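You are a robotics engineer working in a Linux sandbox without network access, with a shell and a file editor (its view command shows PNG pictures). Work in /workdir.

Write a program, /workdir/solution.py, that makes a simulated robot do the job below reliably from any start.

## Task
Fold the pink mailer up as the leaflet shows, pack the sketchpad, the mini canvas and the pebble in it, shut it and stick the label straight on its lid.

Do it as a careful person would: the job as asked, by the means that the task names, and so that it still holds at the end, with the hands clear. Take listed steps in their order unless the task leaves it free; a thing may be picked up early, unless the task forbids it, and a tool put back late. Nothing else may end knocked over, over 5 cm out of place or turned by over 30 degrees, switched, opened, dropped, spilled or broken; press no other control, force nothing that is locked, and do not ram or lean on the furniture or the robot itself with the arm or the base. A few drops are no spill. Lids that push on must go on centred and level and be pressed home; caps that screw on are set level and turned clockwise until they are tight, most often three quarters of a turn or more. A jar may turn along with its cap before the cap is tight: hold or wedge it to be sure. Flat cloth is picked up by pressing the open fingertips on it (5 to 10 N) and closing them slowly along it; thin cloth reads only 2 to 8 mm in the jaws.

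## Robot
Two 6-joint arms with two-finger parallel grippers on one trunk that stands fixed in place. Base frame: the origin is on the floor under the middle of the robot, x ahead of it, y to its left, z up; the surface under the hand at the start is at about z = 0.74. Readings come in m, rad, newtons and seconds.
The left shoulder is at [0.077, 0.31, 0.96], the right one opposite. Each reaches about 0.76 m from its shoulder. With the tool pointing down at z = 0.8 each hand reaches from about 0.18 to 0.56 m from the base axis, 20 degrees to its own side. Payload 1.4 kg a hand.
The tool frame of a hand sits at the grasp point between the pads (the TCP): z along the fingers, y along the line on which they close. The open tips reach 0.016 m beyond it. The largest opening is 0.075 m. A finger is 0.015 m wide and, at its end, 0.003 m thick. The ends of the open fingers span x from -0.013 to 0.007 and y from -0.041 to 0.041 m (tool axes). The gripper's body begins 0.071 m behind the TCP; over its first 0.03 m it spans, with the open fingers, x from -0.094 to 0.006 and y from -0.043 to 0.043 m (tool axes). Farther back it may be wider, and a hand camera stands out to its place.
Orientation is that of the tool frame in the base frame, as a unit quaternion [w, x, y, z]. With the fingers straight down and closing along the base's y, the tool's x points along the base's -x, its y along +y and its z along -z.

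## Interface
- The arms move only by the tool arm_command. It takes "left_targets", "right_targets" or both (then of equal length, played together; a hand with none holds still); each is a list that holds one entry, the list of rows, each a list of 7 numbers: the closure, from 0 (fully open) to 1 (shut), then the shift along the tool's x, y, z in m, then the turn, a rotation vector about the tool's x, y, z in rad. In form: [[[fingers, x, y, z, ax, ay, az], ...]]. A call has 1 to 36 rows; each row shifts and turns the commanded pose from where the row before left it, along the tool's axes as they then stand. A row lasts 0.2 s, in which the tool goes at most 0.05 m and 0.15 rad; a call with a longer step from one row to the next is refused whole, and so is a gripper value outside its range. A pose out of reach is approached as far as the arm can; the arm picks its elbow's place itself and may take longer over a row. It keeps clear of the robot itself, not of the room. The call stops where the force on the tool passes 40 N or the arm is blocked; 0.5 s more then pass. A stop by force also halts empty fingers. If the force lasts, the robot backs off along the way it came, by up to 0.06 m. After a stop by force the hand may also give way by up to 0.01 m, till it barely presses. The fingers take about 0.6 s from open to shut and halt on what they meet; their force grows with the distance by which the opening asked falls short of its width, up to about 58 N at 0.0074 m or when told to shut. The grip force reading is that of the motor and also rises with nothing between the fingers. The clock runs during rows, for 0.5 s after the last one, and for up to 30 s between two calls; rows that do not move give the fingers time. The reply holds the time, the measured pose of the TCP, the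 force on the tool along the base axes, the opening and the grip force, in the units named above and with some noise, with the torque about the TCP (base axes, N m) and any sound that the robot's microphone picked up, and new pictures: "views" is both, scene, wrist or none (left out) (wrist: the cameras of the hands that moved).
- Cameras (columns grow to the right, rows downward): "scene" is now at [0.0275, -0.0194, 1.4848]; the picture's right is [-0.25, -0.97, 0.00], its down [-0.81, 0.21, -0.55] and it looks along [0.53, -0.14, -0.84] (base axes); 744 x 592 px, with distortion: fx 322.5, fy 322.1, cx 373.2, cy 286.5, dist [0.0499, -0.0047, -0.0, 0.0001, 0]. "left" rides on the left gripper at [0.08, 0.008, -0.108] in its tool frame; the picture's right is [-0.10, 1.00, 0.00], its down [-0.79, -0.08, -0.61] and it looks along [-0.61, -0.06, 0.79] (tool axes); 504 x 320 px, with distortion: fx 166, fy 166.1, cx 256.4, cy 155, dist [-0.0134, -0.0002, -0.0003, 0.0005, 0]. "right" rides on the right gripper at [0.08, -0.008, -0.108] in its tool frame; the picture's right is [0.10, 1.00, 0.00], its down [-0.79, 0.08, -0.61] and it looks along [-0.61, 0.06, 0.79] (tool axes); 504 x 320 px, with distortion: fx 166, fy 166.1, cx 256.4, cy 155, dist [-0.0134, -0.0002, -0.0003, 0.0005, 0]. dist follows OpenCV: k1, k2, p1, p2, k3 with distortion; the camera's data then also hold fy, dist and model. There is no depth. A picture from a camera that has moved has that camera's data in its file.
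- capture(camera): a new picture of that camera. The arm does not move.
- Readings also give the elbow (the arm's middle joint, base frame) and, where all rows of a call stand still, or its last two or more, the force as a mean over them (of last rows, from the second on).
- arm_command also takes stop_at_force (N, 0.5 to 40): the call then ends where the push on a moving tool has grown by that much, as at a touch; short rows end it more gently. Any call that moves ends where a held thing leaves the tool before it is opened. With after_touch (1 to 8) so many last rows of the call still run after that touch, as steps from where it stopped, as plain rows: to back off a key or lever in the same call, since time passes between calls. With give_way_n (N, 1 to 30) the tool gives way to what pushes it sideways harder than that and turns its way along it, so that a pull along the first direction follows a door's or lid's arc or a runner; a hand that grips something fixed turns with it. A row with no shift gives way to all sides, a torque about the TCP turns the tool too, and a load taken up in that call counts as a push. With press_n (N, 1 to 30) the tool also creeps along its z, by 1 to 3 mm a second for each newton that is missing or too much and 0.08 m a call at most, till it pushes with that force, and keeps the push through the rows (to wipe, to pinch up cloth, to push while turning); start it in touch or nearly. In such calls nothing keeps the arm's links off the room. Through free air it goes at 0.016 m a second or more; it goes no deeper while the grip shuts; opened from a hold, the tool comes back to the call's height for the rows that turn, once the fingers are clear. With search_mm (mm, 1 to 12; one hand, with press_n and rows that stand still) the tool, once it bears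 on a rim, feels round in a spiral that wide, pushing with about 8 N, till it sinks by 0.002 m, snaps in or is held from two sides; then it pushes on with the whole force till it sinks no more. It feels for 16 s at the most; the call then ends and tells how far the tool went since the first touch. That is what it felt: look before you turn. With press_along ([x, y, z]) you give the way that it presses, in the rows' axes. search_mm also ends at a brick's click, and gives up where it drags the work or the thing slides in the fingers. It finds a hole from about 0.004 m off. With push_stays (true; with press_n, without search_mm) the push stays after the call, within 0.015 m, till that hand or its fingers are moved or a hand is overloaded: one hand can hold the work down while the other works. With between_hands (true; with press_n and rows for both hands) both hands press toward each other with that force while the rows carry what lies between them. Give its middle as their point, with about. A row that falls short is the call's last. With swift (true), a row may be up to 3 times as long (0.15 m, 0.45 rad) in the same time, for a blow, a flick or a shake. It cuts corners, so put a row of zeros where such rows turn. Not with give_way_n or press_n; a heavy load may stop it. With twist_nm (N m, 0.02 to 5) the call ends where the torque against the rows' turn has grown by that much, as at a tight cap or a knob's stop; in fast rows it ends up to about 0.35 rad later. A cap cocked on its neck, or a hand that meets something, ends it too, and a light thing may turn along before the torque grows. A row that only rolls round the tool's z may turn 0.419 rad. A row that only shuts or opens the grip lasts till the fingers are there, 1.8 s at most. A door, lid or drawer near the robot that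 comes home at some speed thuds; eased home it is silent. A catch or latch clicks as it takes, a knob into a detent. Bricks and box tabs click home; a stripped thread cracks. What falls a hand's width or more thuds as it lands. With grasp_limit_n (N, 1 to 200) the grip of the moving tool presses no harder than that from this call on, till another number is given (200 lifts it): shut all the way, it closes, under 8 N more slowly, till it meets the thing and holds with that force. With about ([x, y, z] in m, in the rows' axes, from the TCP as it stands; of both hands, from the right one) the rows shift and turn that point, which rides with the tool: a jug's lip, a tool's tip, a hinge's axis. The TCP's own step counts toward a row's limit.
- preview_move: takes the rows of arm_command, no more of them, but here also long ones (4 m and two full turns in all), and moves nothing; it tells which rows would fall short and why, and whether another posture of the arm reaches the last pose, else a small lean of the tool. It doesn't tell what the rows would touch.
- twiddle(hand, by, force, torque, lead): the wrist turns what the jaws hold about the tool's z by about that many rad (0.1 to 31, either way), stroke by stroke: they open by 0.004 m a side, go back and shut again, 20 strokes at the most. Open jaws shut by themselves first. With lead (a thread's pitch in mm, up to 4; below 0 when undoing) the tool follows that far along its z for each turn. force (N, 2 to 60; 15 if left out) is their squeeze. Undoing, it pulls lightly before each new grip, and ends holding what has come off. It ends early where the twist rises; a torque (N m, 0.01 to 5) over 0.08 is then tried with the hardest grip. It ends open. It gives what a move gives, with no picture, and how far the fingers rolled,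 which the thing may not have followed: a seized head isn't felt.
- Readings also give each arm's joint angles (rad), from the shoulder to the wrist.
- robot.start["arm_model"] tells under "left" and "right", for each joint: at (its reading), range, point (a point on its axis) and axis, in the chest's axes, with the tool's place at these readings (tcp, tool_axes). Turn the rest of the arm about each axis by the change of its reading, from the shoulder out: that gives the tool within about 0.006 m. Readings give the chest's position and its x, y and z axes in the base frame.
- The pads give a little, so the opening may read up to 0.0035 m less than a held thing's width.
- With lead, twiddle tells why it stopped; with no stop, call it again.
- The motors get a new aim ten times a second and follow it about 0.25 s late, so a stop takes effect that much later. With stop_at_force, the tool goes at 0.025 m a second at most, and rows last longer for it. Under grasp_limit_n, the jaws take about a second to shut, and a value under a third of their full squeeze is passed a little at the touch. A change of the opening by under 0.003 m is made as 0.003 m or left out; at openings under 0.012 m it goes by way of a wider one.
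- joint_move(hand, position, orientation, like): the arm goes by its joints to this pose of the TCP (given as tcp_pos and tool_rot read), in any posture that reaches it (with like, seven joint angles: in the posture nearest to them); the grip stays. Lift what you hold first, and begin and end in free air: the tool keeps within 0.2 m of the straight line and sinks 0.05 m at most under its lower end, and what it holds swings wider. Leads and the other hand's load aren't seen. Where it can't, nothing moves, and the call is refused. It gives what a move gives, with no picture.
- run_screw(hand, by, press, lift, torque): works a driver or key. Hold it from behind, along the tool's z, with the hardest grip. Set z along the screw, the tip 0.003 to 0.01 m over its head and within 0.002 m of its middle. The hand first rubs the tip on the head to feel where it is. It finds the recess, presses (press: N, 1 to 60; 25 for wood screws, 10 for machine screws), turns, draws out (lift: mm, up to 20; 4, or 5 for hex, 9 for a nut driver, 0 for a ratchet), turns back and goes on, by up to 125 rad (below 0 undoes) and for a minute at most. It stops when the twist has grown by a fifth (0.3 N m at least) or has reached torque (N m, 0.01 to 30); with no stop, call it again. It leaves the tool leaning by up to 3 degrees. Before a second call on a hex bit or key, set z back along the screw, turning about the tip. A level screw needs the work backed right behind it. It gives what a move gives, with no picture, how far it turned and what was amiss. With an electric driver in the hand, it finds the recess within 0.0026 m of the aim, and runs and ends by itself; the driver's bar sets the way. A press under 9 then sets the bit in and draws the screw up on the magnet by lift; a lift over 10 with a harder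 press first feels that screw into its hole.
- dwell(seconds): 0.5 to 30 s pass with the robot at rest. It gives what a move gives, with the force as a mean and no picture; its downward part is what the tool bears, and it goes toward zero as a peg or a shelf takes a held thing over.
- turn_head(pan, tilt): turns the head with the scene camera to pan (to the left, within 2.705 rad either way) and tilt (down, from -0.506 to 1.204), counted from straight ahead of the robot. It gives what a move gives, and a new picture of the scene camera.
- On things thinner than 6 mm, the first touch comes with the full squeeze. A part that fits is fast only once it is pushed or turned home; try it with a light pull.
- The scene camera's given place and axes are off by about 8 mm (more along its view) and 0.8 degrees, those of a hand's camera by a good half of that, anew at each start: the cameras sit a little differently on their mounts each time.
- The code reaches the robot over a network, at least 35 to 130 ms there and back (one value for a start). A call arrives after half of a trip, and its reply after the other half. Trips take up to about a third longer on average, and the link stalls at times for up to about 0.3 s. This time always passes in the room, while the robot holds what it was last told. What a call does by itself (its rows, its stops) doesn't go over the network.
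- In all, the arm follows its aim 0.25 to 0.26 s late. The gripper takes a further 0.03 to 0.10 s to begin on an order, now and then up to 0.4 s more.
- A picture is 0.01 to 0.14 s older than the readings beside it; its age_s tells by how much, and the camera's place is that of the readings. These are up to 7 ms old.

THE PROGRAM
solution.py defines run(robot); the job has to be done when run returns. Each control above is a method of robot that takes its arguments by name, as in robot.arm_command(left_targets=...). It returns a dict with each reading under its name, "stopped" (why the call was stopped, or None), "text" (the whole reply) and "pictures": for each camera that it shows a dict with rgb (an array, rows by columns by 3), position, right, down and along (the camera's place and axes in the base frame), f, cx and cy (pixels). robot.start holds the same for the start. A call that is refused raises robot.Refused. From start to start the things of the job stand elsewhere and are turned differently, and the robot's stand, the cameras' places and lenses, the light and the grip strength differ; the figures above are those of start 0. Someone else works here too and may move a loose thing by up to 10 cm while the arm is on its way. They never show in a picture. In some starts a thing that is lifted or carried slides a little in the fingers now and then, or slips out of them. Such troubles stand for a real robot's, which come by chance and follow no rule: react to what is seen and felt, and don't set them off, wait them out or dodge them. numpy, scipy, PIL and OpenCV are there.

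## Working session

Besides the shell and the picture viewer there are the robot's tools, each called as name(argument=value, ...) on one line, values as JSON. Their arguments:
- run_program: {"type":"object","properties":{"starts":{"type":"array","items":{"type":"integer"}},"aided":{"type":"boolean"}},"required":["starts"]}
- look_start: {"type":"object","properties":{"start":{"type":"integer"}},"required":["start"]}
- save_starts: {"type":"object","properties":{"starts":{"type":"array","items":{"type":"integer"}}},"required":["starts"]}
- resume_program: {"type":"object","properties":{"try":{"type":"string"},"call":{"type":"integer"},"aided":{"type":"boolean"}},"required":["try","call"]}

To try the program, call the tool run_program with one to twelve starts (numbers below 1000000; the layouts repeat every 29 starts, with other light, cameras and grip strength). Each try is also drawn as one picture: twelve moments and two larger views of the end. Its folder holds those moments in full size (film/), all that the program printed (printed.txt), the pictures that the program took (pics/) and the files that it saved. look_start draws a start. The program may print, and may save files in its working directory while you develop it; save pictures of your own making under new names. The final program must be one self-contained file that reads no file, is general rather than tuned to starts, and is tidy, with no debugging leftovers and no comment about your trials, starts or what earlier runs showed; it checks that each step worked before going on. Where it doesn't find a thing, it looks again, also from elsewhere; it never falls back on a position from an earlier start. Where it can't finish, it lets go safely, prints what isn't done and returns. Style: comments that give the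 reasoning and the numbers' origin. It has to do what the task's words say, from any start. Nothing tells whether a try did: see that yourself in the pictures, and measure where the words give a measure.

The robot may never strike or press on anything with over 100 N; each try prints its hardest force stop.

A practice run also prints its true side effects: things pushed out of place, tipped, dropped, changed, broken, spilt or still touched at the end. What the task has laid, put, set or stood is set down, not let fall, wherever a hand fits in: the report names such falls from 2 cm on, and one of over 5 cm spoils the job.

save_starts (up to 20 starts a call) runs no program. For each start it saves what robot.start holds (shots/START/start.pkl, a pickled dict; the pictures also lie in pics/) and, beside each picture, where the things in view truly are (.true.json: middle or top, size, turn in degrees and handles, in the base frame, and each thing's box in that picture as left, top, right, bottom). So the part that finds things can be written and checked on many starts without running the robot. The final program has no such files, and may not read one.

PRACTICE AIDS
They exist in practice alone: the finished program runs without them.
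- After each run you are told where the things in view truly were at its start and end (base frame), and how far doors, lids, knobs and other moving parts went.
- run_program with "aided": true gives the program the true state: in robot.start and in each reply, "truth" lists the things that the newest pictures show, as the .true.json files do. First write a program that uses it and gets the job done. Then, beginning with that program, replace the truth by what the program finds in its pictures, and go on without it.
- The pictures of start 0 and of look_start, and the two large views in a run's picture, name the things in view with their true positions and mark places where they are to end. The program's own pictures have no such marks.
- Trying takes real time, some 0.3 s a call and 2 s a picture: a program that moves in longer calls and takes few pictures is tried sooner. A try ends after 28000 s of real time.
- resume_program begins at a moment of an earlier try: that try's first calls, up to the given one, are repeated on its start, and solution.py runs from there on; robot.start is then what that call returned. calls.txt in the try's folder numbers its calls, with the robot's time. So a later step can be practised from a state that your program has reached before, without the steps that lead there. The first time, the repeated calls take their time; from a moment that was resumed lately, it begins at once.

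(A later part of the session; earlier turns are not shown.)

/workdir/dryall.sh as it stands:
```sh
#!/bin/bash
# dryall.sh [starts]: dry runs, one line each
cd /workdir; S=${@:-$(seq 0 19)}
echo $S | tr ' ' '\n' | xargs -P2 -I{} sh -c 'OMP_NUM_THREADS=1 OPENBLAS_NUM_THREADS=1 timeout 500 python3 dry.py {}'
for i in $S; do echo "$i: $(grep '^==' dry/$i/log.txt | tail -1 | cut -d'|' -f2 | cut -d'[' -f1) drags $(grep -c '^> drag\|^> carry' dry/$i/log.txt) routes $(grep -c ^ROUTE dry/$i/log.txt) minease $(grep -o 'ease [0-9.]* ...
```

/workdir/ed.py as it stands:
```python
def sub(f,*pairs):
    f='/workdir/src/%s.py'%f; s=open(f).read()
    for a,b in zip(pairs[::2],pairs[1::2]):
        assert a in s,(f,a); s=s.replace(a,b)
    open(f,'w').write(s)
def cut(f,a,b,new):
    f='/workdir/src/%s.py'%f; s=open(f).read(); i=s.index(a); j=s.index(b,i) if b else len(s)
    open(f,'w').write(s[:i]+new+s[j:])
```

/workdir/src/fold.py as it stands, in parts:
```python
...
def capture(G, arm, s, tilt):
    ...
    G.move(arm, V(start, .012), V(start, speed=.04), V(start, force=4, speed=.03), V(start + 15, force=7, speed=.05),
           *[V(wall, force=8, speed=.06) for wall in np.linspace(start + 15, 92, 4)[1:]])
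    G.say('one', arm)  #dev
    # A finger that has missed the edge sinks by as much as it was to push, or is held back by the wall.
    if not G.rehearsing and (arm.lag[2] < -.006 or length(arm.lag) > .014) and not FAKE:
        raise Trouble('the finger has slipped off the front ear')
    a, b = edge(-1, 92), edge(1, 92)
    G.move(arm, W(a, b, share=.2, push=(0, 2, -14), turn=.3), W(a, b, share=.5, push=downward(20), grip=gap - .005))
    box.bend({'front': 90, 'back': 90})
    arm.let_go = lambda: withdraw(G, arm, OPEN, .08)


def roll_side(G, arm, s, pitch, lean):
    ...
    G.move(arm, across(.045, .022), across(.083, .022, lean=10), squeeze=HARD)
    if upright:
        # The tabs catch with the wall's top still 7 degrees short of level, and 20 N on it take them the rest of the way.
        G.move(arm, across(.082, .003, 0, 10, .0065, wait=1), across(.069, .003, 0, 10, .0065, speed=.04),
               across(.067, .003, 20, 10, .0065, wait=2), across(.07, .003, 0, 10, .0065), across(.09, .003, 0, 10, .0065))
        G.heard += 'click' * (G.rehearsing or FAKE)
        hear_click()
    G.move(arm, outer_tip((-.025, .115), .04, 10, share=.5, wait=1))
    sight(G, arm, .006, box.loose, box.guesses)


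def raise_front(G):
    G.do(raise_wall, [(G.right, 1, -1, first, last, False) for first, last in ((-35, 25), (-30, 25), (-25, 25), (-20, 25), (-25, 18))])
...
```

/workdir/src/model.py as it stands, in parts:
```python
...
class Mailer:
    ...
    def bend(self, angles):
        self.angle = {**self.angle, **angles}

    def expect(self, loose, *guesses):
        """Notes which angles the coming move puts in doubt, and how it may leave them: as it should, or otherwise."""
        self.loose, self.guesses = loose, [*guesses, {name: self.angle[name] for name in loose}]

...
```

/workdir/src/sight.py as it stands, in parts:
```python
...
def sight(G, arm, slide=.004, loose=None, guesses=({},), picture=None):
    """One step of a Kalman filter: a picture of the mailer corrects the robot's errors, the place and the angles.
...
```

```bash
cd /workdir; cat src/label.py; cat src/desk.py
```

```text
# ---------------------------------------------------------------------------------------------------------- the label
#
# The label's frame has Y along its long side, pointing into the feeder. Its first 24 mm stand out over the feeder's lip.

LABEL_ON_LID = np.array([.02, 0, .0655])     # as the leaflet shows it: right of the lid's middle, its long side along Y


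def at_label(label, heading, camera, tilt, gap=0, back=0, up=0, **pace):
    """The waypoint with the jaws across the label's faces, 12 mm in from its edge.

    The fingers head so many degrees to the left of its Y and dip by tilt; the camera is on their left (1) or right (-1).
    """
    ahead = np.array([-sin(heading), cos(heading), 0])
    R = axes(ahead * cos(tilt) - UP * sin(tilt), camera * cross(UP, ahead))
    return Way(label @ pose(R, np.array([.019 * sin(heading), -.0305, up]) - back * ahead), TIP, gap, **pace)


def levelled(T):
    """The pose turned the shortest way till its Z points up."""
    axis = cross(T[:3, 2], UP)
    return pose(rot(axis / max(length(axis), 1e-9) * math.acos(min(1., T[2, 2]))) @ T[:3, :3], T[:3, 3])


def peel(G, arm, heading, camera):
    def W(*jaws_and_offsets, pull=0, **pace):
        return at_label(G.desk.things['label'] @ pose(p=[0, -pull, 0]), heading, camera, 15, *jaws_and_offsets, **pace)

    # The arm's errors change with its posture, so the label is looked at with the hand as it will be for the grip.
    G.jump(arm, W(.03, .035, .06, wait=1))
    if not G.rehearsing and not FAKE:
        top = find(take_picture(G, arm)[0], 'label', G.desk.things['label'], .035, 15, rise=.006)
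        if top is None:
            raise Trouble('the label is not on its feeder')
        G.desk.note('label', top)
    G.desk.heed(but=('label',))
    G.need(hand_gap(W(.03, .035).tcp, .03, G.box.points()), .005, .025, 'the mailer')
    G.move(arm, W(.03, .035, .003, wait=1))
    G.move(arm, G.trimmed(arm, W(.03, speed=.06)))
    G.say('at label', arm)  #dev
    G.clasp(arm, 0, SQUEEZE)
    G.move(arm, W(up=.006, pull=.015, speed=.03), W(up=.02, pull=.07, speed=.05), W(up=.07, pull=.07))
    arm.load = .08


def on_label(G, arm, X, up, gap=0, **pace):
    """The waypoint for the other hand's fingertips on the label's place, X to the right of its middle."""
    return way(G.box.frame, LABEL_ON_LID + [X, 0, up], (arm.s, 0, 0), (arm.s * 25, 0), gap=gap, **pace)


def lay(G, arm, heading, camera, flip, tilt):
    """Lowers the label on the lid, its far end first. The other hand first sees how it hangs, and then holds it down."""
    other, turn, shift = G.other(arm), flip, np.zeros(3)

    def W(up, gap=0, back=0, **pace):
        return at_label(G.box.frame @ pose(spin(turn), LABEL_ON_LID + shift), heading, camera, tilt, gap, back, up, **pace)

    G.jump(arm, W(.065, wait=1))
    G.jump(other, on_label(G, other, .035, .11, wait=1))
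    for _ in range(0 if G.rehearsing or FAKE else 2):
        # The label runs on from the pads and sags by some 7 degrees. Laid flat about the pads, it should be in its place.
        expected = arm.tcp @ inv(at_label(np.eye(4), heading, camera, -7).tcp)
        picture = take_picture(G, other)
        seen = find(picture[0], 'label', expected, .03, 22, rise=.006, tilt=.12)
        if seen is None:
            arm.load = 0
            raise Trouble('the label is not in the jaws')
        sight(G, other, .002, picture=picture)
        seen = other.tcp @ inv(picture[1]) @ seen
        pads = apply(arm.tcp, TIP)
        flat = inv(G.box.frame) @ levelled(pose(seen[:3, :3], pads)) @ pose(p=(seen[:3, 3] - pads) @ seen[:3, :3])
        more = -wrap(heading_of(flat), 180)
        turn += more
        # The hand turns about the label's place, and takes the label's error round with it.
        shift[:2] = (spin(more) @ (shift + LABEL_ON_LID - flat[:3, 3]))[:2]
        trace_label(G, flat, seen)  #dev
        G.move(arm, W(.065, speed=.08, wait=1))
    G.move(arm, W(.03, speed=.05), W(.008, speed=.03))
    # The fingertips press a little way from the pads, on the part of the label that is lying.
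    away = G.box.frame[:3, :3] @ spin(turn) @ [0, .012, 0]

    def P(up, **pace):
        w = on_label(G, other, .008, up, **pace)
        w.tip[:3, 3] += away
        return w

    G.move(other, P(.04), P(.012), P(0, speed=.03), P(0, push=downward(8)))
    G.clasp(arm, .012)
    arm.load = 0
    G.desk.forget('label')
    G.move(arm, W(.012, .012, .04, speed=.03), W(.06, .012, .07))
    G.move(other, P(.005), P(.05))


def smooth(G, arm):
    """Presses the label on all over, with both fingertips at once, and then sees where it is."""
    G.jump(arm, on_label(G, arm, 0, .06, .024, wait=1))
    for gap, places in ((.024, (0, .02, -.02)), (.064, (-.02, 0, .02))):
        G.move(arm, *[on_label(G, arm, X, up, gap, push=downward(force), speed=.06)
                      for X in places for up, force in ((.01, 0), (0, 10), (.01, 0))])
    G.move(arm, on_label(G, arm, .02, .11, OPEN, wait=1))
    look(G, arm, .006, {'lid': 3})
    if not G.rehearsing and not FAKE:
        seen = find(take_picture(G, arm)[0], 'label', G.box.frame @ pose(p=LABEL_ON_LID), .05)
        if seen is None:
            raise Trouble('the label is not on the lid')
        seen = inv(G.box.frame) @ seen
        print(f'the label is {1000 * length(seen[:2, 3] - LABEL_ON_LID[:2]):.0f} mm from its place and turned by '
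              f'{wrap(heading_of(seen), 180):.0f} degrees')
    G.labelled = True


def label_grips(G):
    """The grips by which the label can be drawn off its feeder, with their ease."""
    eases = {grip: G.ease_of(peel, G.left, *grip) for grip in itertools.product(range(-105, 106, 15), (-1, 1))}
    return {grip: ease for grip, ease in eases.items() if ease > .4 * max(eases.values())}


def lay_somehow(G, heading, camera):
    G.left.load = .08
    G.do(lay, [(G.left, heading, camera, flip, tilt) for tilt in (20, 27, 35) for flip in (0, 180)])


def label_box(G, grips):
    grip = G.choose(lay_somehow, grips, [-math.log2(ease) for ease in grips.values()])
    if not G.rehearsing:
        peel(G, G.left, *grip)
    lay_somehow(G, *grip)


def press_label(G):
    G.do(smooth, [(arm,) for arm in G.arms[::-1]])


def shut_for_label(G):
    """A shut box offers no grip, so it is shut at a place where the label can be laid on it as well."""
    def shut_and_label(G):
        shut_box(G)
        label_box(G, grips)

    G.release(*G.arms)
    grips = label_grips(G)
    make_room(G, (.39, -.11, -105), shut_and_label)
    shut_box(G)


# ---------------------------------------------------------------------------------------------- the table's top

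BOARD = .006                     # the grey board under the feeder and the three things
LIGHT, WARM = (0, 1, 0), (1, -.5, -.5)       # measures: weights for the logs of red, green and blue, whose differences don't depend on the light

# Each thing's size, and the contrasts that tell it: (measure, zone, zone with less of it, by about how much). The rim is
# the band inside its outline, the ring the band outside, and the heart its middle, where each of them bears a picture.
Kind = collections.namedtuple('Kind', 'width depth height round contrasts')
KINDS = {'sketchpad': Kind(.052, .073, .016, False, [(WARM, 'ring', 'rim', .3), (WARM, 'heart', 'rim', .55)]),
         'mini canvas': Kind(.05, .05, .016, False, [(LIGHT, 'rim', 'ring', .45), (WARM, 'heart', 'rim', .2), (LIGHT, 'rim', 'heart', .2)]),
         'pebble': Kind(.052, .052, .012, True, [(LIGHT, 'ring', 'rim', .2), (WARM, 'rim', 'ring', .11), (WARM, 'heart', 'rim', .14)]),
         'label': Kind(.06, .085, 0, False, [(LIGHT, 'rim', 'ring', .65), (LIGHT, 'heart', 'ring', .65)])}
GOODS = ('sketchpad', 'mini canvas', 'pebble')
LABEL_HEIGHT = .081              # on its feeder


def block(width, depth, low, high, centre=(0, 0), step=.012):
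    """Points on an upright block's top and sides."""
    outline = rectangle(width, depth) + centre
    sides = [np.c_[around(outline, step), np.full(len(around(outline, step)), z)] for z in np.arange(low, high, 2 * step)]
    return np.vstack([spread_over(outline, step) + high * UP, *sides])


# In the label's frame, whose Y points into the feeder: the feeder's body and the lip over which the label stands out.
FEEDER = np.vstack([block(.12, .11, -.075, -.002, (0, .045)), block(.1, .009, -.004, -.002, (0, -.014))])


class Desk:
    """The table's outline, and what stands on it besides the mailer, as clouds of points to keep clear of."""

    def __init__(self):
        self.outline, self.board, self.things, self.clouds, self.points = None, None, {}, {}, np.zeros((0, 3))

    def heed(self, but=()):
        self.points = np.vstack([np.zeros((0, 3))] + [cloud for name, cloud in self.clouds.items() if name not in but])

    def put(self, name, cloud):
        self.clouds = {**self.clouds, name: np.reshape(cloud, (-1, 3))}
        self.heed()

    def note(self, name, top):
        """Takes in the pose of a thing's top."""
        kind = KINDS[name]
        self.things = {**self.things, name: top}
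        if name == 'label':
            self.put('feeder', apply(top, FEEDER))
        self.put(name, apply(top, block(kind.width, kind.depth, -kind.height, 0, step=.008)))

    def forget(self, name):
        self.things = {key: top for key, top in self.things.items() if key != name}
        self.put(name, [])

    def margin(self, point):
        """How far a point lies within the table's outline."""
        return cv2.pointPolygonTest(self.outline, (float(point[0]), float(point[1])), True)

    def level(self, point):
        on_board = self.board is None or (abs(apply(inv(self.board), point)[:2]) < (.08, .18)).all()
        return TABLE + BOARD * on_board


def zones(kind, turn, cell=.003, band=.007):
    """Kernels that take the mean over each zone of a thing that is turned by so many degrees."""
    grid = square_grid(math.hypot(kind.width, kind.depth) / 2 + 2 * band, cell)
    radius, (x, y) = np.linalg.norm(grid, axis=2), np.moveaxis(abs(grid @ spin(turn)[:2, :2]), 2, 0)
    depth = kind.width / 2 - radius if kind.round else np.minimum(kind.width / 2 - x, kind.depth / 2 - y)
    masks = {'rim': band / 2 - abs(depth - band / 2), 'ring': band / 2 - abs(depth + band / 2), 'heart': .017 - radius}
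    masks = {zone: np.clip(mask / cell + .5, 0, 1).astype(np.float32) for zone, mask in masks.items()}
    return {zone: mask / mask.sum() for zone, mask in masks.items()}


def match(view, kind, frame, reach, turn):
    """The pose in the frame's XY plane, within that reach and turn of the frame, where a thing's contrasts are strongest.

    Also returns the weakest of them there, as a share of its usual size.
    """
    grid, uv = view.chart(frame, reach + .07, .003)
    logs = np.log(view.sample(view.rgb, uv) + 10)
    allowed = (np.linalg.norm(grid, axis=2) <= reach) & view.holds(uv)
    best = -np.inf, frame, 0
    for angle in [0] if kind.round else np.arange(-turn, turn + 1, 7.5):
        kernel = zones(kind, angle)
        shares = np.array([cv2.filter2D(logs @ np.float32(measure), -1, kernel[more] - kernel[less]) / usual
                           for measure, more, less, usual in kind.contrasts])
        score = np.where(allowed, shares.min(axis=0) + .3 * shares[0], -np.inf)
        at = np.unravel_index(score.argmax(), score.shape)
        if score[at] > best[0]:
            best = score[at], frame @ pose(spin(angle), [*grid[at], 0]), shares.min(axis=0)[at]
    return best[1:]


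def refine(view, kind, top, rise=1e-6, tilt=1e-6):
    """Lays the outline of a thing's top on its edges. Its known size also tells its height and tilt, within those spreads."""
    outline = [polar(kind.width / 2, a) for a in range(0, 360, 10)] if kind.round else rectangle(kind.width, kind.depth)
    corners = np.pad(around(np.array(outline), .003), ((0, 0), (0, 1)))
    along = np.roll(corners, -1, axis=0) - corners
    place = corners + along / 2
    # Where a side of the thing shows, the edge of its top is no border against what lies around.
    keep = (cross(along.T, UP).T * (apply(inv(top), view.pose[:3, 3]) - place)).sum(axis=1) * kind.height <= 0
    place, along = place[keep], along[keep]

    def image(change, step=0):
        return view.pixels(apply(inv(view.pose) @ top @ nudge(change), place + step))

    measure, more, *_ = kind.contrasts[0]
    picture, still = view.rgb @ np.float32(measure) * (1 if more == 'rim' else -1), np.zeros(6)
    change, _ = snap(view, picture, image, -normals(image(still, along) - image(still)),
                     np.array([.01, .01, rise, tilt, tilt, 1e-6 if kind.round else .15]), (5, 4, 3, 2, 2))
    return top @ nudge(change)


def find(view, name, frame, reach, turn=90, **spreads):
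    """The pose of a thing's top, within that reach and turn of the frame and about in its plane; None if it isn't there."""
    top, share = match(view, KINDS[name], frame, reach, turn)
    top = refine(view, KINDS[name], top, **spreads)
    trace_find(view, name, top, share)  #dev
    return top if share > .45 else None


def table_chart(view, cell=.005):
    """The grid over all of the table that is within the arms' reach, and where its points show in the picture."""
    middle = np.array([.5, -.1])
    grid, uv = view.chart(pose(p=[*middle, TABLE]), .8, cell)
    return grid + middle, uv


def shadow(view, angle, frame, cell):
    """The mailer's silhouette as the camera sees it against the table: polygons of points, in cells from its origin."""
    eye = view.pose[:3, 3]
    for T, outline in zip(frame @ panel_poses(angle.values()), OUTLINES):
        P = outline @ T[:3, :2].T + T[:3, 3]
        yield ((eye + (P - eye) * ((TABLE - eye[2]) / (P[:, 2:] - eye[2])) - frame[:3, 3])[:, :2] / cell)


def locate(G, view, turn):
    """Searches the whole table for the mailer, in each of the shapes that it may have and turned by up to so many degrees.

    Returns the guesses at its shape, the likeliest first.
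    """
    grid, uv = table_chart(view)
    box, hue, results = G.box, view.sample(view.hue, uv), []
    evidence = (np.where(hue > PINK, 1, np.where(hue < GREEN, -1, -.3)) * view.holds(uv)).astype(np.float32)
    for (k, guess), heading in itertools.product(enumerate(box.guesses), box.place[2] + np.arange(-turn, turn + 1, 4)):
        kernel = np.zeros((129, 129), np.float32)
        for polygon in shadow(view, {**box.angle, **guess}, on_table(*box.place[:2], heading), .005):
            cv2.fillPoly(kernel, [np.round(16 * (polygon + 64)).astype(np.int32)], 1, shift=4)
        # The card has to fill its silhouette, and also end there. A smaller shape loses by the pink that it leaves out.
        score = cv2.filter2D(evidence, -1, 2 * kernel - cv2.dilate(kernel, np.ones((7, 7))), borderType=cv2.BORDER_CONSTANT)
        at = np.unravel_index(score.argmax(), score.shape)
        results.append((score[at], *grid[at], heading, k))
    results.sort(reverse=True)
    box.place = np.array(results[0][1:4])
    G.doubt[30:, 30:] += np.diag([.015, .015, 4]) ** 2
    return [box.guesses[k] for k in dict.fromkeys(result[4] for result in results)]


def chart_table(G, view):
    """Takes the table's outline from its green, and all else within that outline for something to keep clear of."""
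    grid, uv = table_chart(view)
    rgb, hue = view.sample(view.rgb, uv), view.sample(view.hue, uv)
    logs = np.log(rgb + 10)
    tint = logs[..., (0, 2)] - logs[..., 1:2]
    greenish = (hue < GREEN) & (tint[..., 0] < 0) & view.holds(uv)
    green = greenish & (np.linalg.norm(tint - np.median(tint[greenish], axis=0), axis=2) < .17)

    def opened(mask, size):
        return cv2.morphologyEx(mask.astype(np.uint8), cv2.MORPH_OPEN, np.ones((size, size), np.uint8)) > 0

    def grown(mask, size):
        return cv2.dilate(mask.astype(np.uint8), np.ones((size, size), np.uint8)) > 0

    hull = cv2.convexHull(np.argwhere(opened(green, 5))[:, ::-1].astype(np.int32))[:, 0]
    G.desk.outline = grid[hull[:, 1], hull[:, 0]].astype(np.float32)
    table, card = np.zeros((2, *green.shape), np.uint8)
    cv2.fillConvexPoly(table, hull, 1)
    for polygon in shadow(view, G.box.angle, G.box.frame, .005):
        cv2.fillPoly(card, [np.round(polygon + (G.box.place[:2] - grid[0, 0]) / .005).astype(np.int32)], 1)
    taken = opened(~green & ~grown(card, 7) & ~grown(table == 0, 7), 3)
    # The leaflet is the one large, pale thing, and it stands tall. Cloth and the like lie no higher than 5 cm.
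    pale = rgb[..., 0] > 1.45 * np.median(rgb[green][:, 0])
    leaflet = taken & grown(opened(grown(pale & taken, 11), 27), 5) & (grid[..., 0] > G.desk.outline[:, 0].min() + .35)
    board = taken & ~leaflet & (np.linalg.norm(grid - G.desk.board[:2, 3], axis=2) < .32)
    sparse = np.zeros_like(green)
    sparse[::3, ::3] = True
    for name, mask, heights in [('leaflet', leaflet, np.arange(0, .3, .04)), ('board', board, [BOARD]),
                                ('clutter', taken & ~leaflet & ~board, [0, .05])]:
        rim = mask & grown(~mask, 7) & sparse & (grid[..., 0] < .8)
        G.desk.put(name, [(*p, TABLE + z) for p in grid[rim] for z in heights])
    trace_chart(G, rgb, grid)  #dev


def find_on_table(G, view, name):
    """Searches the whole table for a thing; the label is told from its mirror image by the goods, which lie before it."""
    height = LABEL_HEIGHT if name == 'label' else BOARD + KINDS[name].height
    near, reach = (G.desk.board[:2, 3], .36) if G.desk.board is not None else ((.48, .08), .45)
    top = find(view, name, pose(p=[*near, TABLE + height]), reach)
    if top is not None and name == 'label':
        if apply(inv(top), np.median([G.desk.things[n][:3, 3] for n in GOODS], axis=0))[1] > 0:
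            top = top @ pose(spin(180))
    if top is not None:
        G.desk.note(name, top)
    return top is not None


def overview(G, arm, x, y, lean):
    G.jump(arm, way(pose(p=[x, y, TABLE]), [0, 0, .19], (-1, 0, 0), (0, lean), wait=1))
    sight(G, arm, .001)


def find_mailer(G, turn):
    """Finds the mailer with the head camera, the arms aside; if it doesn't show, the head looks elsewhere."""
    for arm in G.arms:
        G.park(arm)
    if FAKE: return fake_survey(G)  #dev
    for towards in (G.box.place, (.45, -.35), (.45, .05), (.3, -.15)):
        picture = take_picture(G, None, towards)
        if sight(G, None, .001, G.box.loose, locate(G, picture[0], turn)[:6], picture):
            return
    raise Trouble('the mailer is not to be seen')


def survey(G):
    """Finds the mailer, shows it to both hands, which ties their cameras to the head's, and charts the table."""
    find_mailer(G, 180)
    x, y, _ = G.box.place
    for arm in G.arms:
        G.do(overview, [(arm, x - dx, y - arm.s * dy, lean * -arm.s) for dy in (.05, .15, .25, .35) for dx in (0, .06)
                        for lean in (0, 25)])
    G.park(G.right)
    if FAKE: return  #dev
    for towards in ((.5, -.05), (.45, .2), (.35, 0)):
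        view, *_ = take_picture(G, None, towards)
        if all(find_on_table(G, view, name) for name in KINDS):
            G.desk.board = G.desk.things['label'] @ pose(p=[0, -.069, 0])
            return chart_table(G, view)
    raise Trouble('the label and the three things are not all to be seen')
```

```bash
cd /workdir; cat > e.py <<'EOF'
from ed import *
sub('fold',"""    box.bend({'front': 90, 'back': 90})
    arm.let_go""","""    box.bend({'front': 90, 'back': 90})
    box.expect({})
    arm.let_go""",
"""    sight(G, arm, .006, box.loose, box.guesses)


def raise_front""","""    if sight(G, arm, .006, box.loose, box.guesses):
        box.expect({})


def raise_front""")
EOF
python3 e.py && ./mk.py lost=3 && time ./dryall.sh 5 7 8 9 13 16
```

```text
built 2567
5:  call 266 t 738 real 27  drags 6 routes 1 minease 0.24 a joint ends  | done;
7:  call 252 t 701 real 25  drags 4 routes 2 minease 0.47 the other arm  | done;
8:  call 264 t 732 real 24  drags 6 routes 2 minease 0.47 the other arm  | done;
9:  call 271 t 739 real 32  drags 7 routes 1 minease 0.24 a joint ends  | done;
13:  call 253 t 701 real 42  drags 5 routes 1 minease 0.34 the trunk  | done;
16:  call 273 t 757 real 52  drags 8 routes 1 minease 0.45 a joint ends  | done;
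real	1m54.404s
user	3m25.024s
sys	0m0.741s
```

run_program(starts=[7,5,8,9,13,16], aided=true)

```text
start 7: the program ran to its end; ended at 913 s after 380 calls; force stops 0; side effects: none; picture: runs/074_start7/film.png
truly, at the start (base frame, m): pink mailer middle [0.429, -0.146, 0.741], turned -77.0 degrees; sketchpad middle [0.447, 0.382, 0.754], turned -40.0 degrees; pink mailer inside top [0.433, -0.145, 0.743], turned -77.0 degrees; mini canvas middle [0.537, 0.363, 0.754], turned -124.0 degrees; pebble middle [0.487, 0.3, 0.755], turned 52.0 degrees; label middle [0.614, 0.251, 0.821], turned -128.0 degrees; pink mailer left front ear middle [0.316, -0.053, 0.741], turned to -0.0 degrees (shut 90.0, open 0.0); pink mailer left wall top middle [0.394, 0.01, 0.741], turned to 0.0 degrees (shut 90.0, open 0.0); pink mailer left inner wall middle [0.386, 0.043, 0.741], turned to 0.0 degrees (shut 90.0, open 0.0); pink mailer left outer wall middle [0.401, -0.024, 0.741], turned to -0.0 degrees (shut 90.0, open 0.0); pink mailer front wall middle [0.341, -0.166, 0.741], turned to 0.0 degrees (shut 90.0, open 0.0); pink mailer left back ear middle [0.49, -0.013, 0.741], turned to 0.0 degrees (shut 90.0, open 0.0); pink mailer back wall middle [0.518, -0.126, 0.741], turned to -0.0 degrees (shut 90.0, open 0.0); pink mailer right front ear middle [0.368, -0.279, 0.741], turned to -0.0 degrees (shut 90.0, open 0.0); pink mailer left lid wing middle [0.581, -0.003, 0.741], turned to 0.0 degrees (shut 90.0, open 0.0); pink mailer right outer wall middle [0.457, -0.268, 0.741], turned to -0.0 degrees (shut 90.0, open 0.0)
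truly, at the end (base frame, m): pink mailer middle [0.445, -0.177, 0.741], turned -143.0 degrees; sketchpad middle [0.476, -0.157, 0.751], turned -143.0 degrees; pink mailer inside top [0.448, -0.181, 0.743], turned -143.0 degrees; mini canvas middle [0.437, -0.22, 0.751], turned 127.0 degrees; pebble middle [0.402, -0.176, 0.752], turned -90.0 degrees; label middle [0.614, 0.251, 0.821], turned -128.0 degrees; pink mailer tuck flap middle [0.412, -0.134, 0.871], turned to 61.1 degrees (shut 90.0, open 0.0); pink mailer lid middle [0.454, -0.189, 0.842], turned to 48.0 degrees (shut 90.0, open 0.0); pink mailer front wall middle [0.409, -0.131, 0.773], turned to 90.6 degrees (shut 90.0, open 0.0); pink mailer left lid wing middle [0.51, -0.127, 0.825], turned to 89.0 degrees (shut 90.0, open 0.0); pink mailer right lid wing middle [0.379, -0.227, 0.825], turned to 89.2 degrees (shut 90.0, open 0.0); pink mailer left wall top middle [0.517, -0.123, 0.805], turned to 80.3 degrees (shut 90.0, open 0.0); pink mailer right wall top middle [0.373, -0.232, 0.805], turned to 83.8 degrees (shut 90.0, open 0.0); pink mailer left front ear middle [0.497, -0.097, 0.771], turned to 89.5 degrees (shut 90.0, open 0.0); pink mailer left inner wall middle [0.514, -0.125, 0.775], turned to 98.9 degrees (shut 90.0, open 0.0); pink mailer right inner wall middle [0.376, -0.23, 0.774], turned to 95.5 degrees (shut 90.0, open 0.0)
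truly, parts that move: pink mailer left front ear turns from 90 (shut) to 0 (open) degrees: -0 at the start, -0 to 167.1 on the way, 89.5 at the end; pink mailer left wall top turns from 90 (shut) to 0 (open) degrees: 0 at the start, -0.4 to 101 on the way, 80.3 at the end; pink mailer left inner wall turns from 90 (shut) to 0 (open) degrees: 0 at the start, 0 to 113.3 on the way, 98.9 at the end; pink mailer left outer wall turns from 90 (shut) to 0 (open) degrees: -0 at the start, -0.1 to 90.1 on the way, 89.6 at the end; pink mailer front wall turns from 90 (shut) to 0 (open) degrees: 0 at the start, 0 to 92.2 on the way, 90.6 at the end; pink mailer left back ear turns from 90 (shut) to 0 (open) degrees: 0 at the start, 0 to 167.6 on the way, 89.5 at the end; pink mailer back wall turns from 90 (shut) to 0 (open) degrees: -0 at the start, -0.3 to 92.3 on the way, 91.2 at the end; pink mailer right front ear turns from 90 (shut) to 0 (open) degrees: -0 at the start, -0 to 164.7 on the way, 89.5 at the end

start 5: the program ran to its end; ended at 782 s after 347 calls; force stops 0; side effects: none; picture: runs/074_start5/film.png
truly, at the start (base frame, m): pink mailer middle [0.395, -0.132, 0.741], turned -70.0 degrees; sketchpad middle [0.414, 0.235, 0.754], turned -14.0 degrees; pink mailer inside top [0.399, -0.13, 0.743], turned -70.0 degrees; mini canvas middle [0.503, 0.257, 0.754], turned -98.0 degrees; pebble middle [0.486, 0.179, 0.755], turned 78.0 degrees; label middle [0.622, 0.191, 0.821], turned -102.0 degrees; pink mailer left front ear middle [0.272, -0.053, 0.741], turned to -0.0 degrees (shut 90.0, open 0.0); pink mailer left outer wall middle [0.352, -0.014, 0.741], turned to -0.0 degrees (shut 90.0, open 0.0); pink mailer left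 wall top middle [0.341, 0.018, 0.741], turned to 0.0 degrees (shut 90.0, open 0.0); pink mailer left inner wall middle [0.329, 0.051, 0.741], turned to 0.0 degrees (shut 90.0, open 0.0); pink mailer front wall middle [0.311, -0.163, 0.741], turned to 0.0 degrees (shut 90.0, open 0.0); pink mailer left back ear middle [0.439, 0.008, 0.741], turned to 0.0 degrees (shut 90.0, open 0.0); small grey board middle [0.553, 0.205, 0.743], turned -102.0 degrees; pink mailer back wall middle [0.481, -0.101, 0.741], turned to -0.0 degrees (shut 90.0, open 0.0); pink mailer right front ear middle [0.352, -0.271, 0.741], turned to -0.0 degrees (shut 90.0, open 0.0); pink mailer left lid wing middle [0.528, 0.029, 0.741], turned to 0.0 degrees (shut 90.0, open 0.0)
truly, at the end (base frame, m): pink mailer middle [0.402, -0.105, 0.741], turned -102.0 degrees; sketchpad middle [0.413, -0.071, 0.751], turned 79.0 degrees; pink mailer inside top [0.406, -0.106, 0.743], turned -102.0 degrees; mini canvas middle [0.425, -0.14, 0.751], turned 169.0 degrees; pebble middle [0.371, -0.13, 0.752], turned 72.0 degrees; label middle [0.622, 0.191, 0.821], turned -102.0 degrees; pink mailer right lid wing middle [0.383, -0.185, 0.823], turned to 90.4 degrees (shut 90.0, open 0.0); pink mailer right wall top middle [0.384, -0.193, 0.805], turned to 83.3 degrees (shut 90.0, open 0.0); pink mailer tuck flap middle [0.344, -0.093, 0.873], turned to 46.5 degrees (shut 90.0, open 0.0); pink mailer lid middle [0.415, -0.108, 0.841], turned to 49.7 degrees (shut 90.0, open 0.0); pink mailer right outer wall middle [0.383, -0.197, 0.773], turned to 89.6 degrees (shut 90.0, open 0.0); pink mailer right inner wall middle [0.384, -0.19, 0.774], turned to 96.0 degrees (shut 90.0, open 0.0); pink mailer front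 wall middle [0.345, -0.093, 0.773], turned to 91.0 degrees (shut 90.0, open 0.0); pink mailer back wall middle [0.459, -0.117, 0.773], turned to 91.2 degrees (shut 90.0, open 0.0); pink mailer left lid wing middle [0.417, -0.025, 0.823], turned to 91.7 degrees (shut 90.0, open 0.0); pink mailer left wall top middle [0.42, -0.017, 0.805], turned to 81.6 degrees (shut 90.0, open 0.0)
truly, parts that move: pink mailer left front ear turns from 90 (shut) to 0 (open) degrees: -0 at the start, -0 to 167.2 on the way, 89.5 at the end; pink mailer left outer wall turns from 90 (shut) to 0 (open) degrees: -0 at the start, -0.1 to 90.4 on the way, 89.6 at the end; pink mailer left wall top turns from 90 (shut) to 0 (open) degrees: 0 at the start, -0.4 to 108 on the way, 81.6 at the end; pink mailer left inner wall turns from 90 (shut) to 0 (open) degrees: 0 at the start, 0 to 112.1 on the way, 97.6 at the end; pink mailer front wall turns from 90 (shut) to 0 (open) degrees: 0 at the start, -0.3 to 91.8 on the way, 91 at the end; pink mailer left back ear turns from 90 (shut) to 0 (open) degrees: 0 at the start, 0 to 167.8 on the way, 89.5 at the end; pink mailer back wall turns from 90 (shut) to 0 (open) degrees: -0 at the start, -0.3 to 92.3 on the way, 91.2 at the end; pink mailer right front ear turns from 90 (shut) to 0 (open) degrees: -0 at the start, -0 to 163.2 on the way, 89.5 at the end

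start 8: the program ran to its end; ended at 868 s after 366 calls; force stops 0; side effects: none; picture: runs/074_start8/film.png
truly, at the start (base frame, m): pink mailer middle [0.437, -0.142, 0.741], turned -110.0 degrees; sketchpad middle [0.415, 0.313, 0.754], turned -21.0 degrees; pink mailer inside top [0.441, -0.144, 0.743], turned -110.0 degrees; mini canvas middle [0.505, 0.324, 0.754], turned -105.0 degrees; pebble middle [0.479, 0.248, 0.755], turned 71.0 degrees; label middle [0.616, 0.243, 0.821], turned -109.0 degrees; pink mailer front wall middle [0.353, -0.111, 0.741], turned to 0.0 degrees (shut 90.0, open 0.0); pink mailer left front ear middle [0.394, -0.002, 0.741], turned to -0.0 degrees (shut 90.0, open 0.0); small grey board middle [0.549, 0.266, 0.743], turned -109.0 degrees; pink mailer right front ear middle [0.313, -0.22, 0.741], turned to -0.0 degrees (shut 90.0, open 0.0); pink mailer left outer wall middle [0.48, -0.025, 0.741], turned to -0.0 degrees (shut 90.0, open 0.0); pink mailer left wall top middle [0.493, 0.008, 0.741], turned to 0.0 degrees (shut 90.0, open 0.0); pink mailer left inner wall middle [0.504, 0.04, 0.741], turned to 0.0 degrees (shut 90.0, open 0.0); pink mailer right outer wall middle [0.394, -0.259, 0.741], turned to -0.0 degrees (shut 90.0, open 0.0); label feeder middle [0.654, 0.23, 0.783], turned -109.0 degrees; pink mailer right wall top middle [0.382, -0.292, 0.741], turned to 0.0 degrees (shut 90.0, open 0.0)
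truly, at the end (base frame, m): pink mailer middle [0.418, -0.114, 0.741], turned -113.0 degrees; sketchpad middle [0.438, -0.083, 0.751], turned -113.0 degrees; pink mailer inside top [0.421, -0.116, 0.743], turned -113.0 degrees; mini canvas middle [0.434, -0.156, 0.751], turned 157.0 degrees; pebble middle [0.381, -0.132, 0.752], turned -43.0 degrees; label middle [0.616, 0.243, 0.821], turned -109.0 degrees; folded white t-shirt middle [0.437, -0.62, 0.771], turned -89.0 degrees; folded teal t-shirt middle [0.447, -0.615, 0.75], turned -91.0 degrees; pink mailer right wall top middle [0.382, -0.197, 0.805], turned to 81.2 degrees (shut 90.0, open 0.0); pink mailer right outer wall middle [0.381, -0.2, 0.773], turned to 89.6 degrees (shut 90.0, open 0.0); pink mailer right inner wall middle [0.384, -0.194, 0.775], turned to 98.0 degrees (shut 90.0, open 0.0); pink mailer right lid wing middle [0.386, -0.19, 0.779], turned to 90.2 degrees (shut 90.0, open 0.0)
truly, parts that move: pink mailer front wall turns from 90 (shut) to 0 (open) degrees: 0 at the start, -0.7 to 91.5 on the way, 89.3 at the end; pink mailer left front ear turns from 90 (shut) to 0 (open) degrees: -0 at the start, -0 to 167.2 on the way, 89.5 at the end; pink mailer right front ear turns from 90 (shut) to 0 (open) degrees: -0 at the start, -0 to 161.1 on the way, 89.5 at the end; pink mailer left outer wall turns from 90 (shut) to 0 (open) degrees: -0 at the start, -0.2 to 90.3 on the way, 89.6 at the end; pink mailer left wall top turns from 90 (shut) to 0 (open) degrees: 0 at the start, -0.6 to 104.8 on the way, 85.4 at the end; pink mailer left inner wall turns from 90 (shut) to 0 (open) degrees: 0 at the start, 0 to 110.8 on the way, 93.9 at the end; pink mailer right outer wall turns from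 90 (shut) to 0 (open) degrees: -0 at the start, -0.1 to 90.4 on the way, 89.6 at the end; pink mailer right wall top turns from 90 (shut) to 0 (open) degrees: 0 at the start, -0.6 to 98.3 on the way, 81.2 at the end

start 9: the program ran to its end; ended at 878 s after 366 calls; force stops 0; side effects: none; picture: runs/074_start9/film.png
truly, at the start (base frame, m): pink mailer middle [0.468, -0.22, 0.741], turned -129.0 degrees; sketchpad middle [0.395, 0.165, 0.754], turned -13.0 degrees; pink mailer inside top [0.471, -0.222, 0.743], turned -129.0 degrees; mini canvas middle [0.484, 0.188, 0.754], turned -97.0 degrees; pebble middle [0.468, 0.11, 0.755], turned 79.0 degrees; label middle [0.604, 0.124, 0.821], turned -101.0 degrees; pink mailer right front ear middle [0.326, -0.253, 0.741], turned to -0.0 degrees (shut 90.0, open 0.0); pink mailer front wall middle [0.398, -0.163, 0.741], turned to 0.0 degrees (shut 90.0, open 0.0); pink mailer right outer wall middle [0.389, -0.317, 0.741], turned to -0.0 degrees (shut 90.0, open 0.0); pink mailer left front ear middle [0.473, -0.074, 0.741], turned to -0.0 degrees (shut 90.0, open 0.0); pink mailer right wall top middle [0.367, -0.344, 0.741], turned to 0.0 degrees (shut 90.0, open 0.0); pink mailer right inner wall middle [0.345, -0.37, 0.741], turned to 0.0 degrees (shut 90.0, open 0.0); pink mailer left outer wall middle [0.547, -0.123, 0.741], turned to -0.0 degrees (shut 90.0, open 0.0); pink mailer right back ear middle [0.464, -0.366, 0.741], turned to 0.0 degrees (shut 90.0, open 0.0); small grey board middle [0.535, 0.137, 0.743], turned -101.0 degrees; pink mailer back wall middle [0.539, -0.277, 0.741], turned to -0.0 degrees (shut 90.0, open 0.0)
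truly, at the end (base frame, m): pink mailer middle [0.4, -0.107, 0.741], turned -102.0 degrees; sketchpad middle [0.412, -0.074, 0.751], turned 78.0 degrees; pink mailer inside top [0.404, -0.108, 0.743], turned -102.0 degrees; mini canvas middle [0.424, -0.144, 0.751], turned -12.0 degrees; pebble middle [0.37, -0.134, 0.752], turned -161.0 degrees; label middle [0.604, 0.124, 0.821], turned -101.0 degrees; pink mailer right lid wing middle [0.382, -0.187, 0.823], turned to 88.9 degrees (shut 90.0, open 0.0); pink mailer right wall top middle [0.382, -0.195, 0.805], turned to 82.2 degrees (shut 90.0, open 0.0); pink mailer tuck flap middle [0.342, -0.095, 0.876], turned to 40.2 degrees (shut 90.0, open 0.0); pink mailer lid middle [0.413, -0.109, 0.841], turned to 49.9 degrees (shut 90.0, open 0.0); pink mailer right outer wall middle [0.381, -0.198, 0.773], turned to 89.6 degrees (shut 90.0, open 0.0); pink mailer right inner wall middle [0.383, -0.192, 0.774], turned to 97.1 degrees (shut 90.0, open 0.0); pink mailer front wall middle [0.343, -0.095, 0.773], turned to 90.3 degrees (shut 90.0, open 0.0); pink mailer back wall middle [0.457, -0.119, 0.773], turned to 91.2 degrees (shut 90.0, open 0.0); pink mailer left lid wing middle [0.415, -0.026, 0.823], turned to 88.6 degrees (shut 90.0, open 0.0); pink mailer left wall top middle [0.418, -0.019, 0.805], turned to 80.2 degrees (shut 90.0, open 0.0)
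truly, parts that move: pink mailer right front ear turns from 90 (shut) to 0 (open) degrees: -0 at the start, -0 to 163.7 on the way, 89.5 at the end; pink mailer front wall turns from 90 (shut) to 0 (open) degrees: 0 at the start, -1 to 91.5 on the way, 90.3 at the end; pink mailer right outer wall turns from 90 (shut) to 0 (open) degrees: -0 at the start, -0.1 to 90.1 on the way, 89.6 at the end; pink mailer left front ear turns from 90 (shut) to 0 (open) degrees: -0 at the start, -0 to 167.3 on the way, 89.5 at the end; pink mailer right wall top turns from 90 (shut) to 0 (open) degrees: 0 at the start, -0.6 to 99.4 on the way, 82.2 at the end; pink mailer right inner wall turns from 90 (shut) to 0 (open) degrees: 0 at the start, 0 to 110.7 on the way, 97.1 at the end; pink mailer left outer wall turns from 90 (shut) to 0 (open) degrees: -0 at the start, -0.2 to 90.4 on the way, 89.6 at the end; pink mailer right back ear turns from 90 (shut) to 0 (open) degrees: 0 at the start, 0 to 167.9 on the way, 89.5 at the end

start 13: the program ran to its end; ended at 601 s after 246 calls; force stops 1, the hardest at 40 N; side effects: mailer front is still touched; picture: runs/074_start13/film.png
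truly, at the start (base frame, m): pink mailer middle [0.394, -0.259, 0.741], turned -72.0 degrees; sketchpad middle [0.404, 0.048, 0.754], turned -7.0 degrees; pink mailer inside top [0.398, -0.258, 0.743], turned -72.0 degrees; mini canvas middle [0.489, 0.082, 0.754], turned -91.0 degrees; pebble middle [0.482, 0.002, 0.755], turned 85.0 degrees; label middle [0.616, 0.031, 0.821], turned -95.0 degrees; pink mailer front wall middle [0.309, -0.287, 0.741], turned to 0.0 degrees (shut 90.0, open 0.0); pink mailer left front ear middle [0.273, -0.177, 0.741], turned to -0.0 degrees (shut 90.0, open 0.0); pink mailer right front ear middle [0.346, -0.398, 0.741], turned to -0.0 degrees (shut 90.0, open 0.0); pink mailer left outer wall middle [0.355, -0.141, 0.741], turned to -0.0 degrees (shut 90.0, open 0.0); pink mailer right outer wall middle [0.433, -0.378, 0.741], turned to -0.0 degrees (shut 90.0, open 0.0); pink mailer back wall middle [0.48, -0.231, 0.741], turned to -0.0 degrees (shut 90.0, open 0.0); pink mailer left wall top middle [0.344, -0.107, 0.741], turned to 0.0 degrees (shut 90.0, open 0.0); pink mailer right wall top middle [0.444, -0.411, 0.741], turned to 0.0 degrees (shut 90.0, open 0.0); pink mailer left back ear middle [0.443, -0.121, 0.741], turned to 0.0 degrees (shut 90.0, open 0.0); pink mailer right back ear middle [0.515, -0.342, 0.741], turned to 0.0 degrees (shut 90.0, open 0.0)
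truly, at the end (base frame, m): pink mailer middle [0.439, -0.181, 0.753], turned -142.0 degrees; sketchpad middle [0.404, 0.048, 0.754], turned -7.0 degrees; pink mailer inside top [0.442, -0.185, 0.754], turned -142.0 degrees; mini canvas middle [0.489, 0.082, 0.754], turned -91.0 degrees; pebble middle [0.482, 0.002, 0.755], turned 85.0 degrees; label middle [0.616, 0.031, 0.821], turned -95.0 degrees; pink mailer front wall middle [0.396, -0.127, 0.794], turned to 56.2 degrees (shut 90.0, open 0.0); pink mailer right front ear middle [0.339, -0.203, 0.803], turned to 86.9 degrees (shut 90.0, open 0.0); pink mailer right back ear middle [0.411, -0.292, 0.78], turned to 89.0 degrees (shut 90.0, open 0.0); pink mailer right outer wall middle [0.341, -0.259, 0.754], turned to 0.5 degrees (shut 90.0, open 0.0); pink mailer left front ear middle [0.483, -0.089, 0.803], turned to 86.4 degrees (shut 90.0, open 0.0); pink mailer right wall top middle [0.313, -0.28, 0.754], turned to -0.3 degrees (shut 90.0, open 0.0); pink mailer right inner wall middle [0.289, -0.302, 0.764], turned to 19.5 degrees (shut 90.0, open 0.0); pink mailer left outer wall middle [0.532, -0.114, 0.776], turned to 47.4 degrees (shut 90.0, open 0.0); pink mailer back wall middle [0.491, -0.248, 0.758], turned to 43.7 degrees (shut 90.0, open 0.0); pink mailer left inner wall middle [0.534, -0.124, 0.822], turned to 54.5 degrees (shut 90.0, open 0.0)
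truly, parts that move: pink mailer front wall turns from 90 (shut) to 0 (open) degrees: 0 at the start, 0 to 92.3 on the way, 56.2 at the end; pink mailer left front ear turns from 90 (shut) to 0 (open) degrees: -0 at the start, -0 to 167.2 on the way, 86.4 at the end; pink mailer right front ear turns from 90 (shut) to 0 (open) degrees: -0 at the start, -0 to 167.8 on the way, 86.9 at the end; pink mailer left outer wall turns from 90 (shut) to 0 (open) degrees: -0 at the start, -0.2 to 90.1 on the way, 47.4 at the end; pink mailer right outer wall turns from 90 (shut) to 0 (open) degrees: -0 at the start, -0.1 to 3.3 on the way, 0.5 at the end; pink mailer back wall turns from 90 (shut) to 0 (open) degrees: -0 at the start, -0.2 to 92.3 on the way, 43.7 at the end; pink mailer left wall top turns from 90 (shut) to 0 (open) degrees: 0 at the start, -0.4 to 107.7 on the way, 45.2 at the end; pink mailer right wall top turns from 90 (shut) to 0 (open) degrees: 0 at the start, -0.5 to 1 on the way, -0.3 at the end

start 16: the program ran to its end; ended at 868 s after 368 calls; force stops 0; side effects: none; picture: runs/074_start16/film.png
truly, at the start (base frame, m): pink mailer middle [0.359, -0.223, 0.741], turned -56.0 degrees; sketchpad middle [0.542, 0.177, 0.754], turned -163.0 degrees; pink mailer inside top [0.362, -0.221, 0.743], turned -56.0 degrees; mini canvas middle [0.477, 0.113, 0.754], turned 113.0 degrees; pebble middle [0.451, 0.189, 0.755], turned -71.0 degrees; label middle [0.34, 0.109, 0.821], turned 109.0 degrees; pink mailer left outer wall middle [0.288, -0.12, 0.741], turned to -0.0 degrees (shut 90.0, open 0.0); pink mailer left wall top middle [0.269, -0.091, 0.741], turned to 0.0 degrees (shut 90.0, open 0.0); pink mailer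 left front ear middle [0.22, -0.178, 0.741], turned to -0.0 degrees (shut 90.0, open 0.0); pink mailer left inner wall middle [0.249, -0.063, 0.741], turned to 0.0 degrees (shut 90.0, open 0.0); pink mailer left back ear middle [0.367, -0.077, 0.741], turned to 0.0 degrees (shut 90.0, open 0.0); pink mailer front wall middle [0.284, -0.274, 0.741], turned to 0.0 degrees (shut 90.0, open 0.0); pink mailer back wall middle [0.434, -0.172, 0.741], turned to -0.0 degrees (shut 90.0, open 0.0); pink mailer left lid wing middle [0.448, -0.035, 0.741], turned to 0.0 degrees (shut 90.0, open 0.0); label feeder middle [0.302, 0.096, 0.783], turned 109.0 degrees; pink mailer lid middle [0.507, -0.122, 0.741], turned to -0.0 degrees (shut 90.0, open 0.0)
truly, at the end (base frame, m): pink mailer middle [0.427, -0.128, 0.741], turned -105.0 degrees; sketchpad middle [0.443, -0.099, 0.751], turned -105.0 degrees; pink mailer inside top [0.431, -0.129, 0.743], turned -105.0 degrees; mini canvas middle [0.449, -0.168, 0.751], turned 165.0 degrees; pebble middle [0.394, -0.155, 0.752], turned -179.0 degrees; label middle [0.34, 0.109, 0.821], turned 109.0 degrees; pink mailer right lid wing middle [0.404, -0.207, 0.823], turned to 90.1 degrees (shut 90.0, open 0.0); pink mailer right wall top middle [0.404, -0.215, 0.805], turned to 80.2 degrees (shut 90.0, open 0.0); pink mailer tuck flap middle [0.369, -0.113, 0.876], turned to 39.7 degrees (shut 90.0, open 0.0); pink mailer lid middle [0.44, -0.132, 0.84], turned to 50.0 degrees (shut 90.0, open 0.0); pink mailer right outer wall middle [0.403, -0.219, 0.773], turned to 89.6 degrees (shut 90.0, open 0.0); pink mailer right inner wall middle [0.405, -0.212, 0.775], turned to 99.0 degrees (shut 90.0, open 0.0); pink mailer front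 wall middle [0.37, -0.113, 0.773], turned to 90.4 degrees (shut 90.0, open 0.0); pink mailer back wall middle [0.483, -0.144, 0.773], turned to 91.2 degrees (shut 90.0, open 0.0); pink mailer left lid wing middle [0.446, -0.048, 0.823], turned to 89.0 degrees (shut 90.0, open 0.0); pink mailer left wall top middle [0.451, -0.041, 0.805], turned to 82.4 degrees (shut 90.0, open 0.0)
truly, parts that move: pink mailer left outer wall turns from 90 (shut) to 0 (open) degrees: -0 at the start, -0.3 to 90.4 on the way, 89.6 at the end; pink mailer left wall top turns from 90 (shut) to 0 (open) degrees: 0 at the start, -0.4 to 98.8 on the way, 82.4 at the end; pink mailer left front ear turns from 90 (shut) to 0 (open) degrees: -0 at the start, -0 to 166.7 on the way, 89.5 at the end; pink mailer left inner wall turns from 90 (shut) to 0 (open) degrees: 0 at the start, 0 to 110.5 on the way, 96.9 at the end; pink mailer left back ear turns from 90 (shut) to 0 (open) degrees: 0 at the start, 0 to 168.4 on the way, 89.5 at the end; pink mailer front wall turns from 90 (shut) to 0 (open) degrees: 0 at the start, -2.3 to 92.3 on the way, 90.4 at the end; pink mailer back wall turns from 90 (shut) to 0 (open) degrees: -0 at the start, -0.4 to 92.3 on the way, 91.2 at the end; pink mailer left lid wing turns from 90 (shut) to 0 (open) degrees: 0 at the start, -0.2 to 168.7 on the way, 89 at the end
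```

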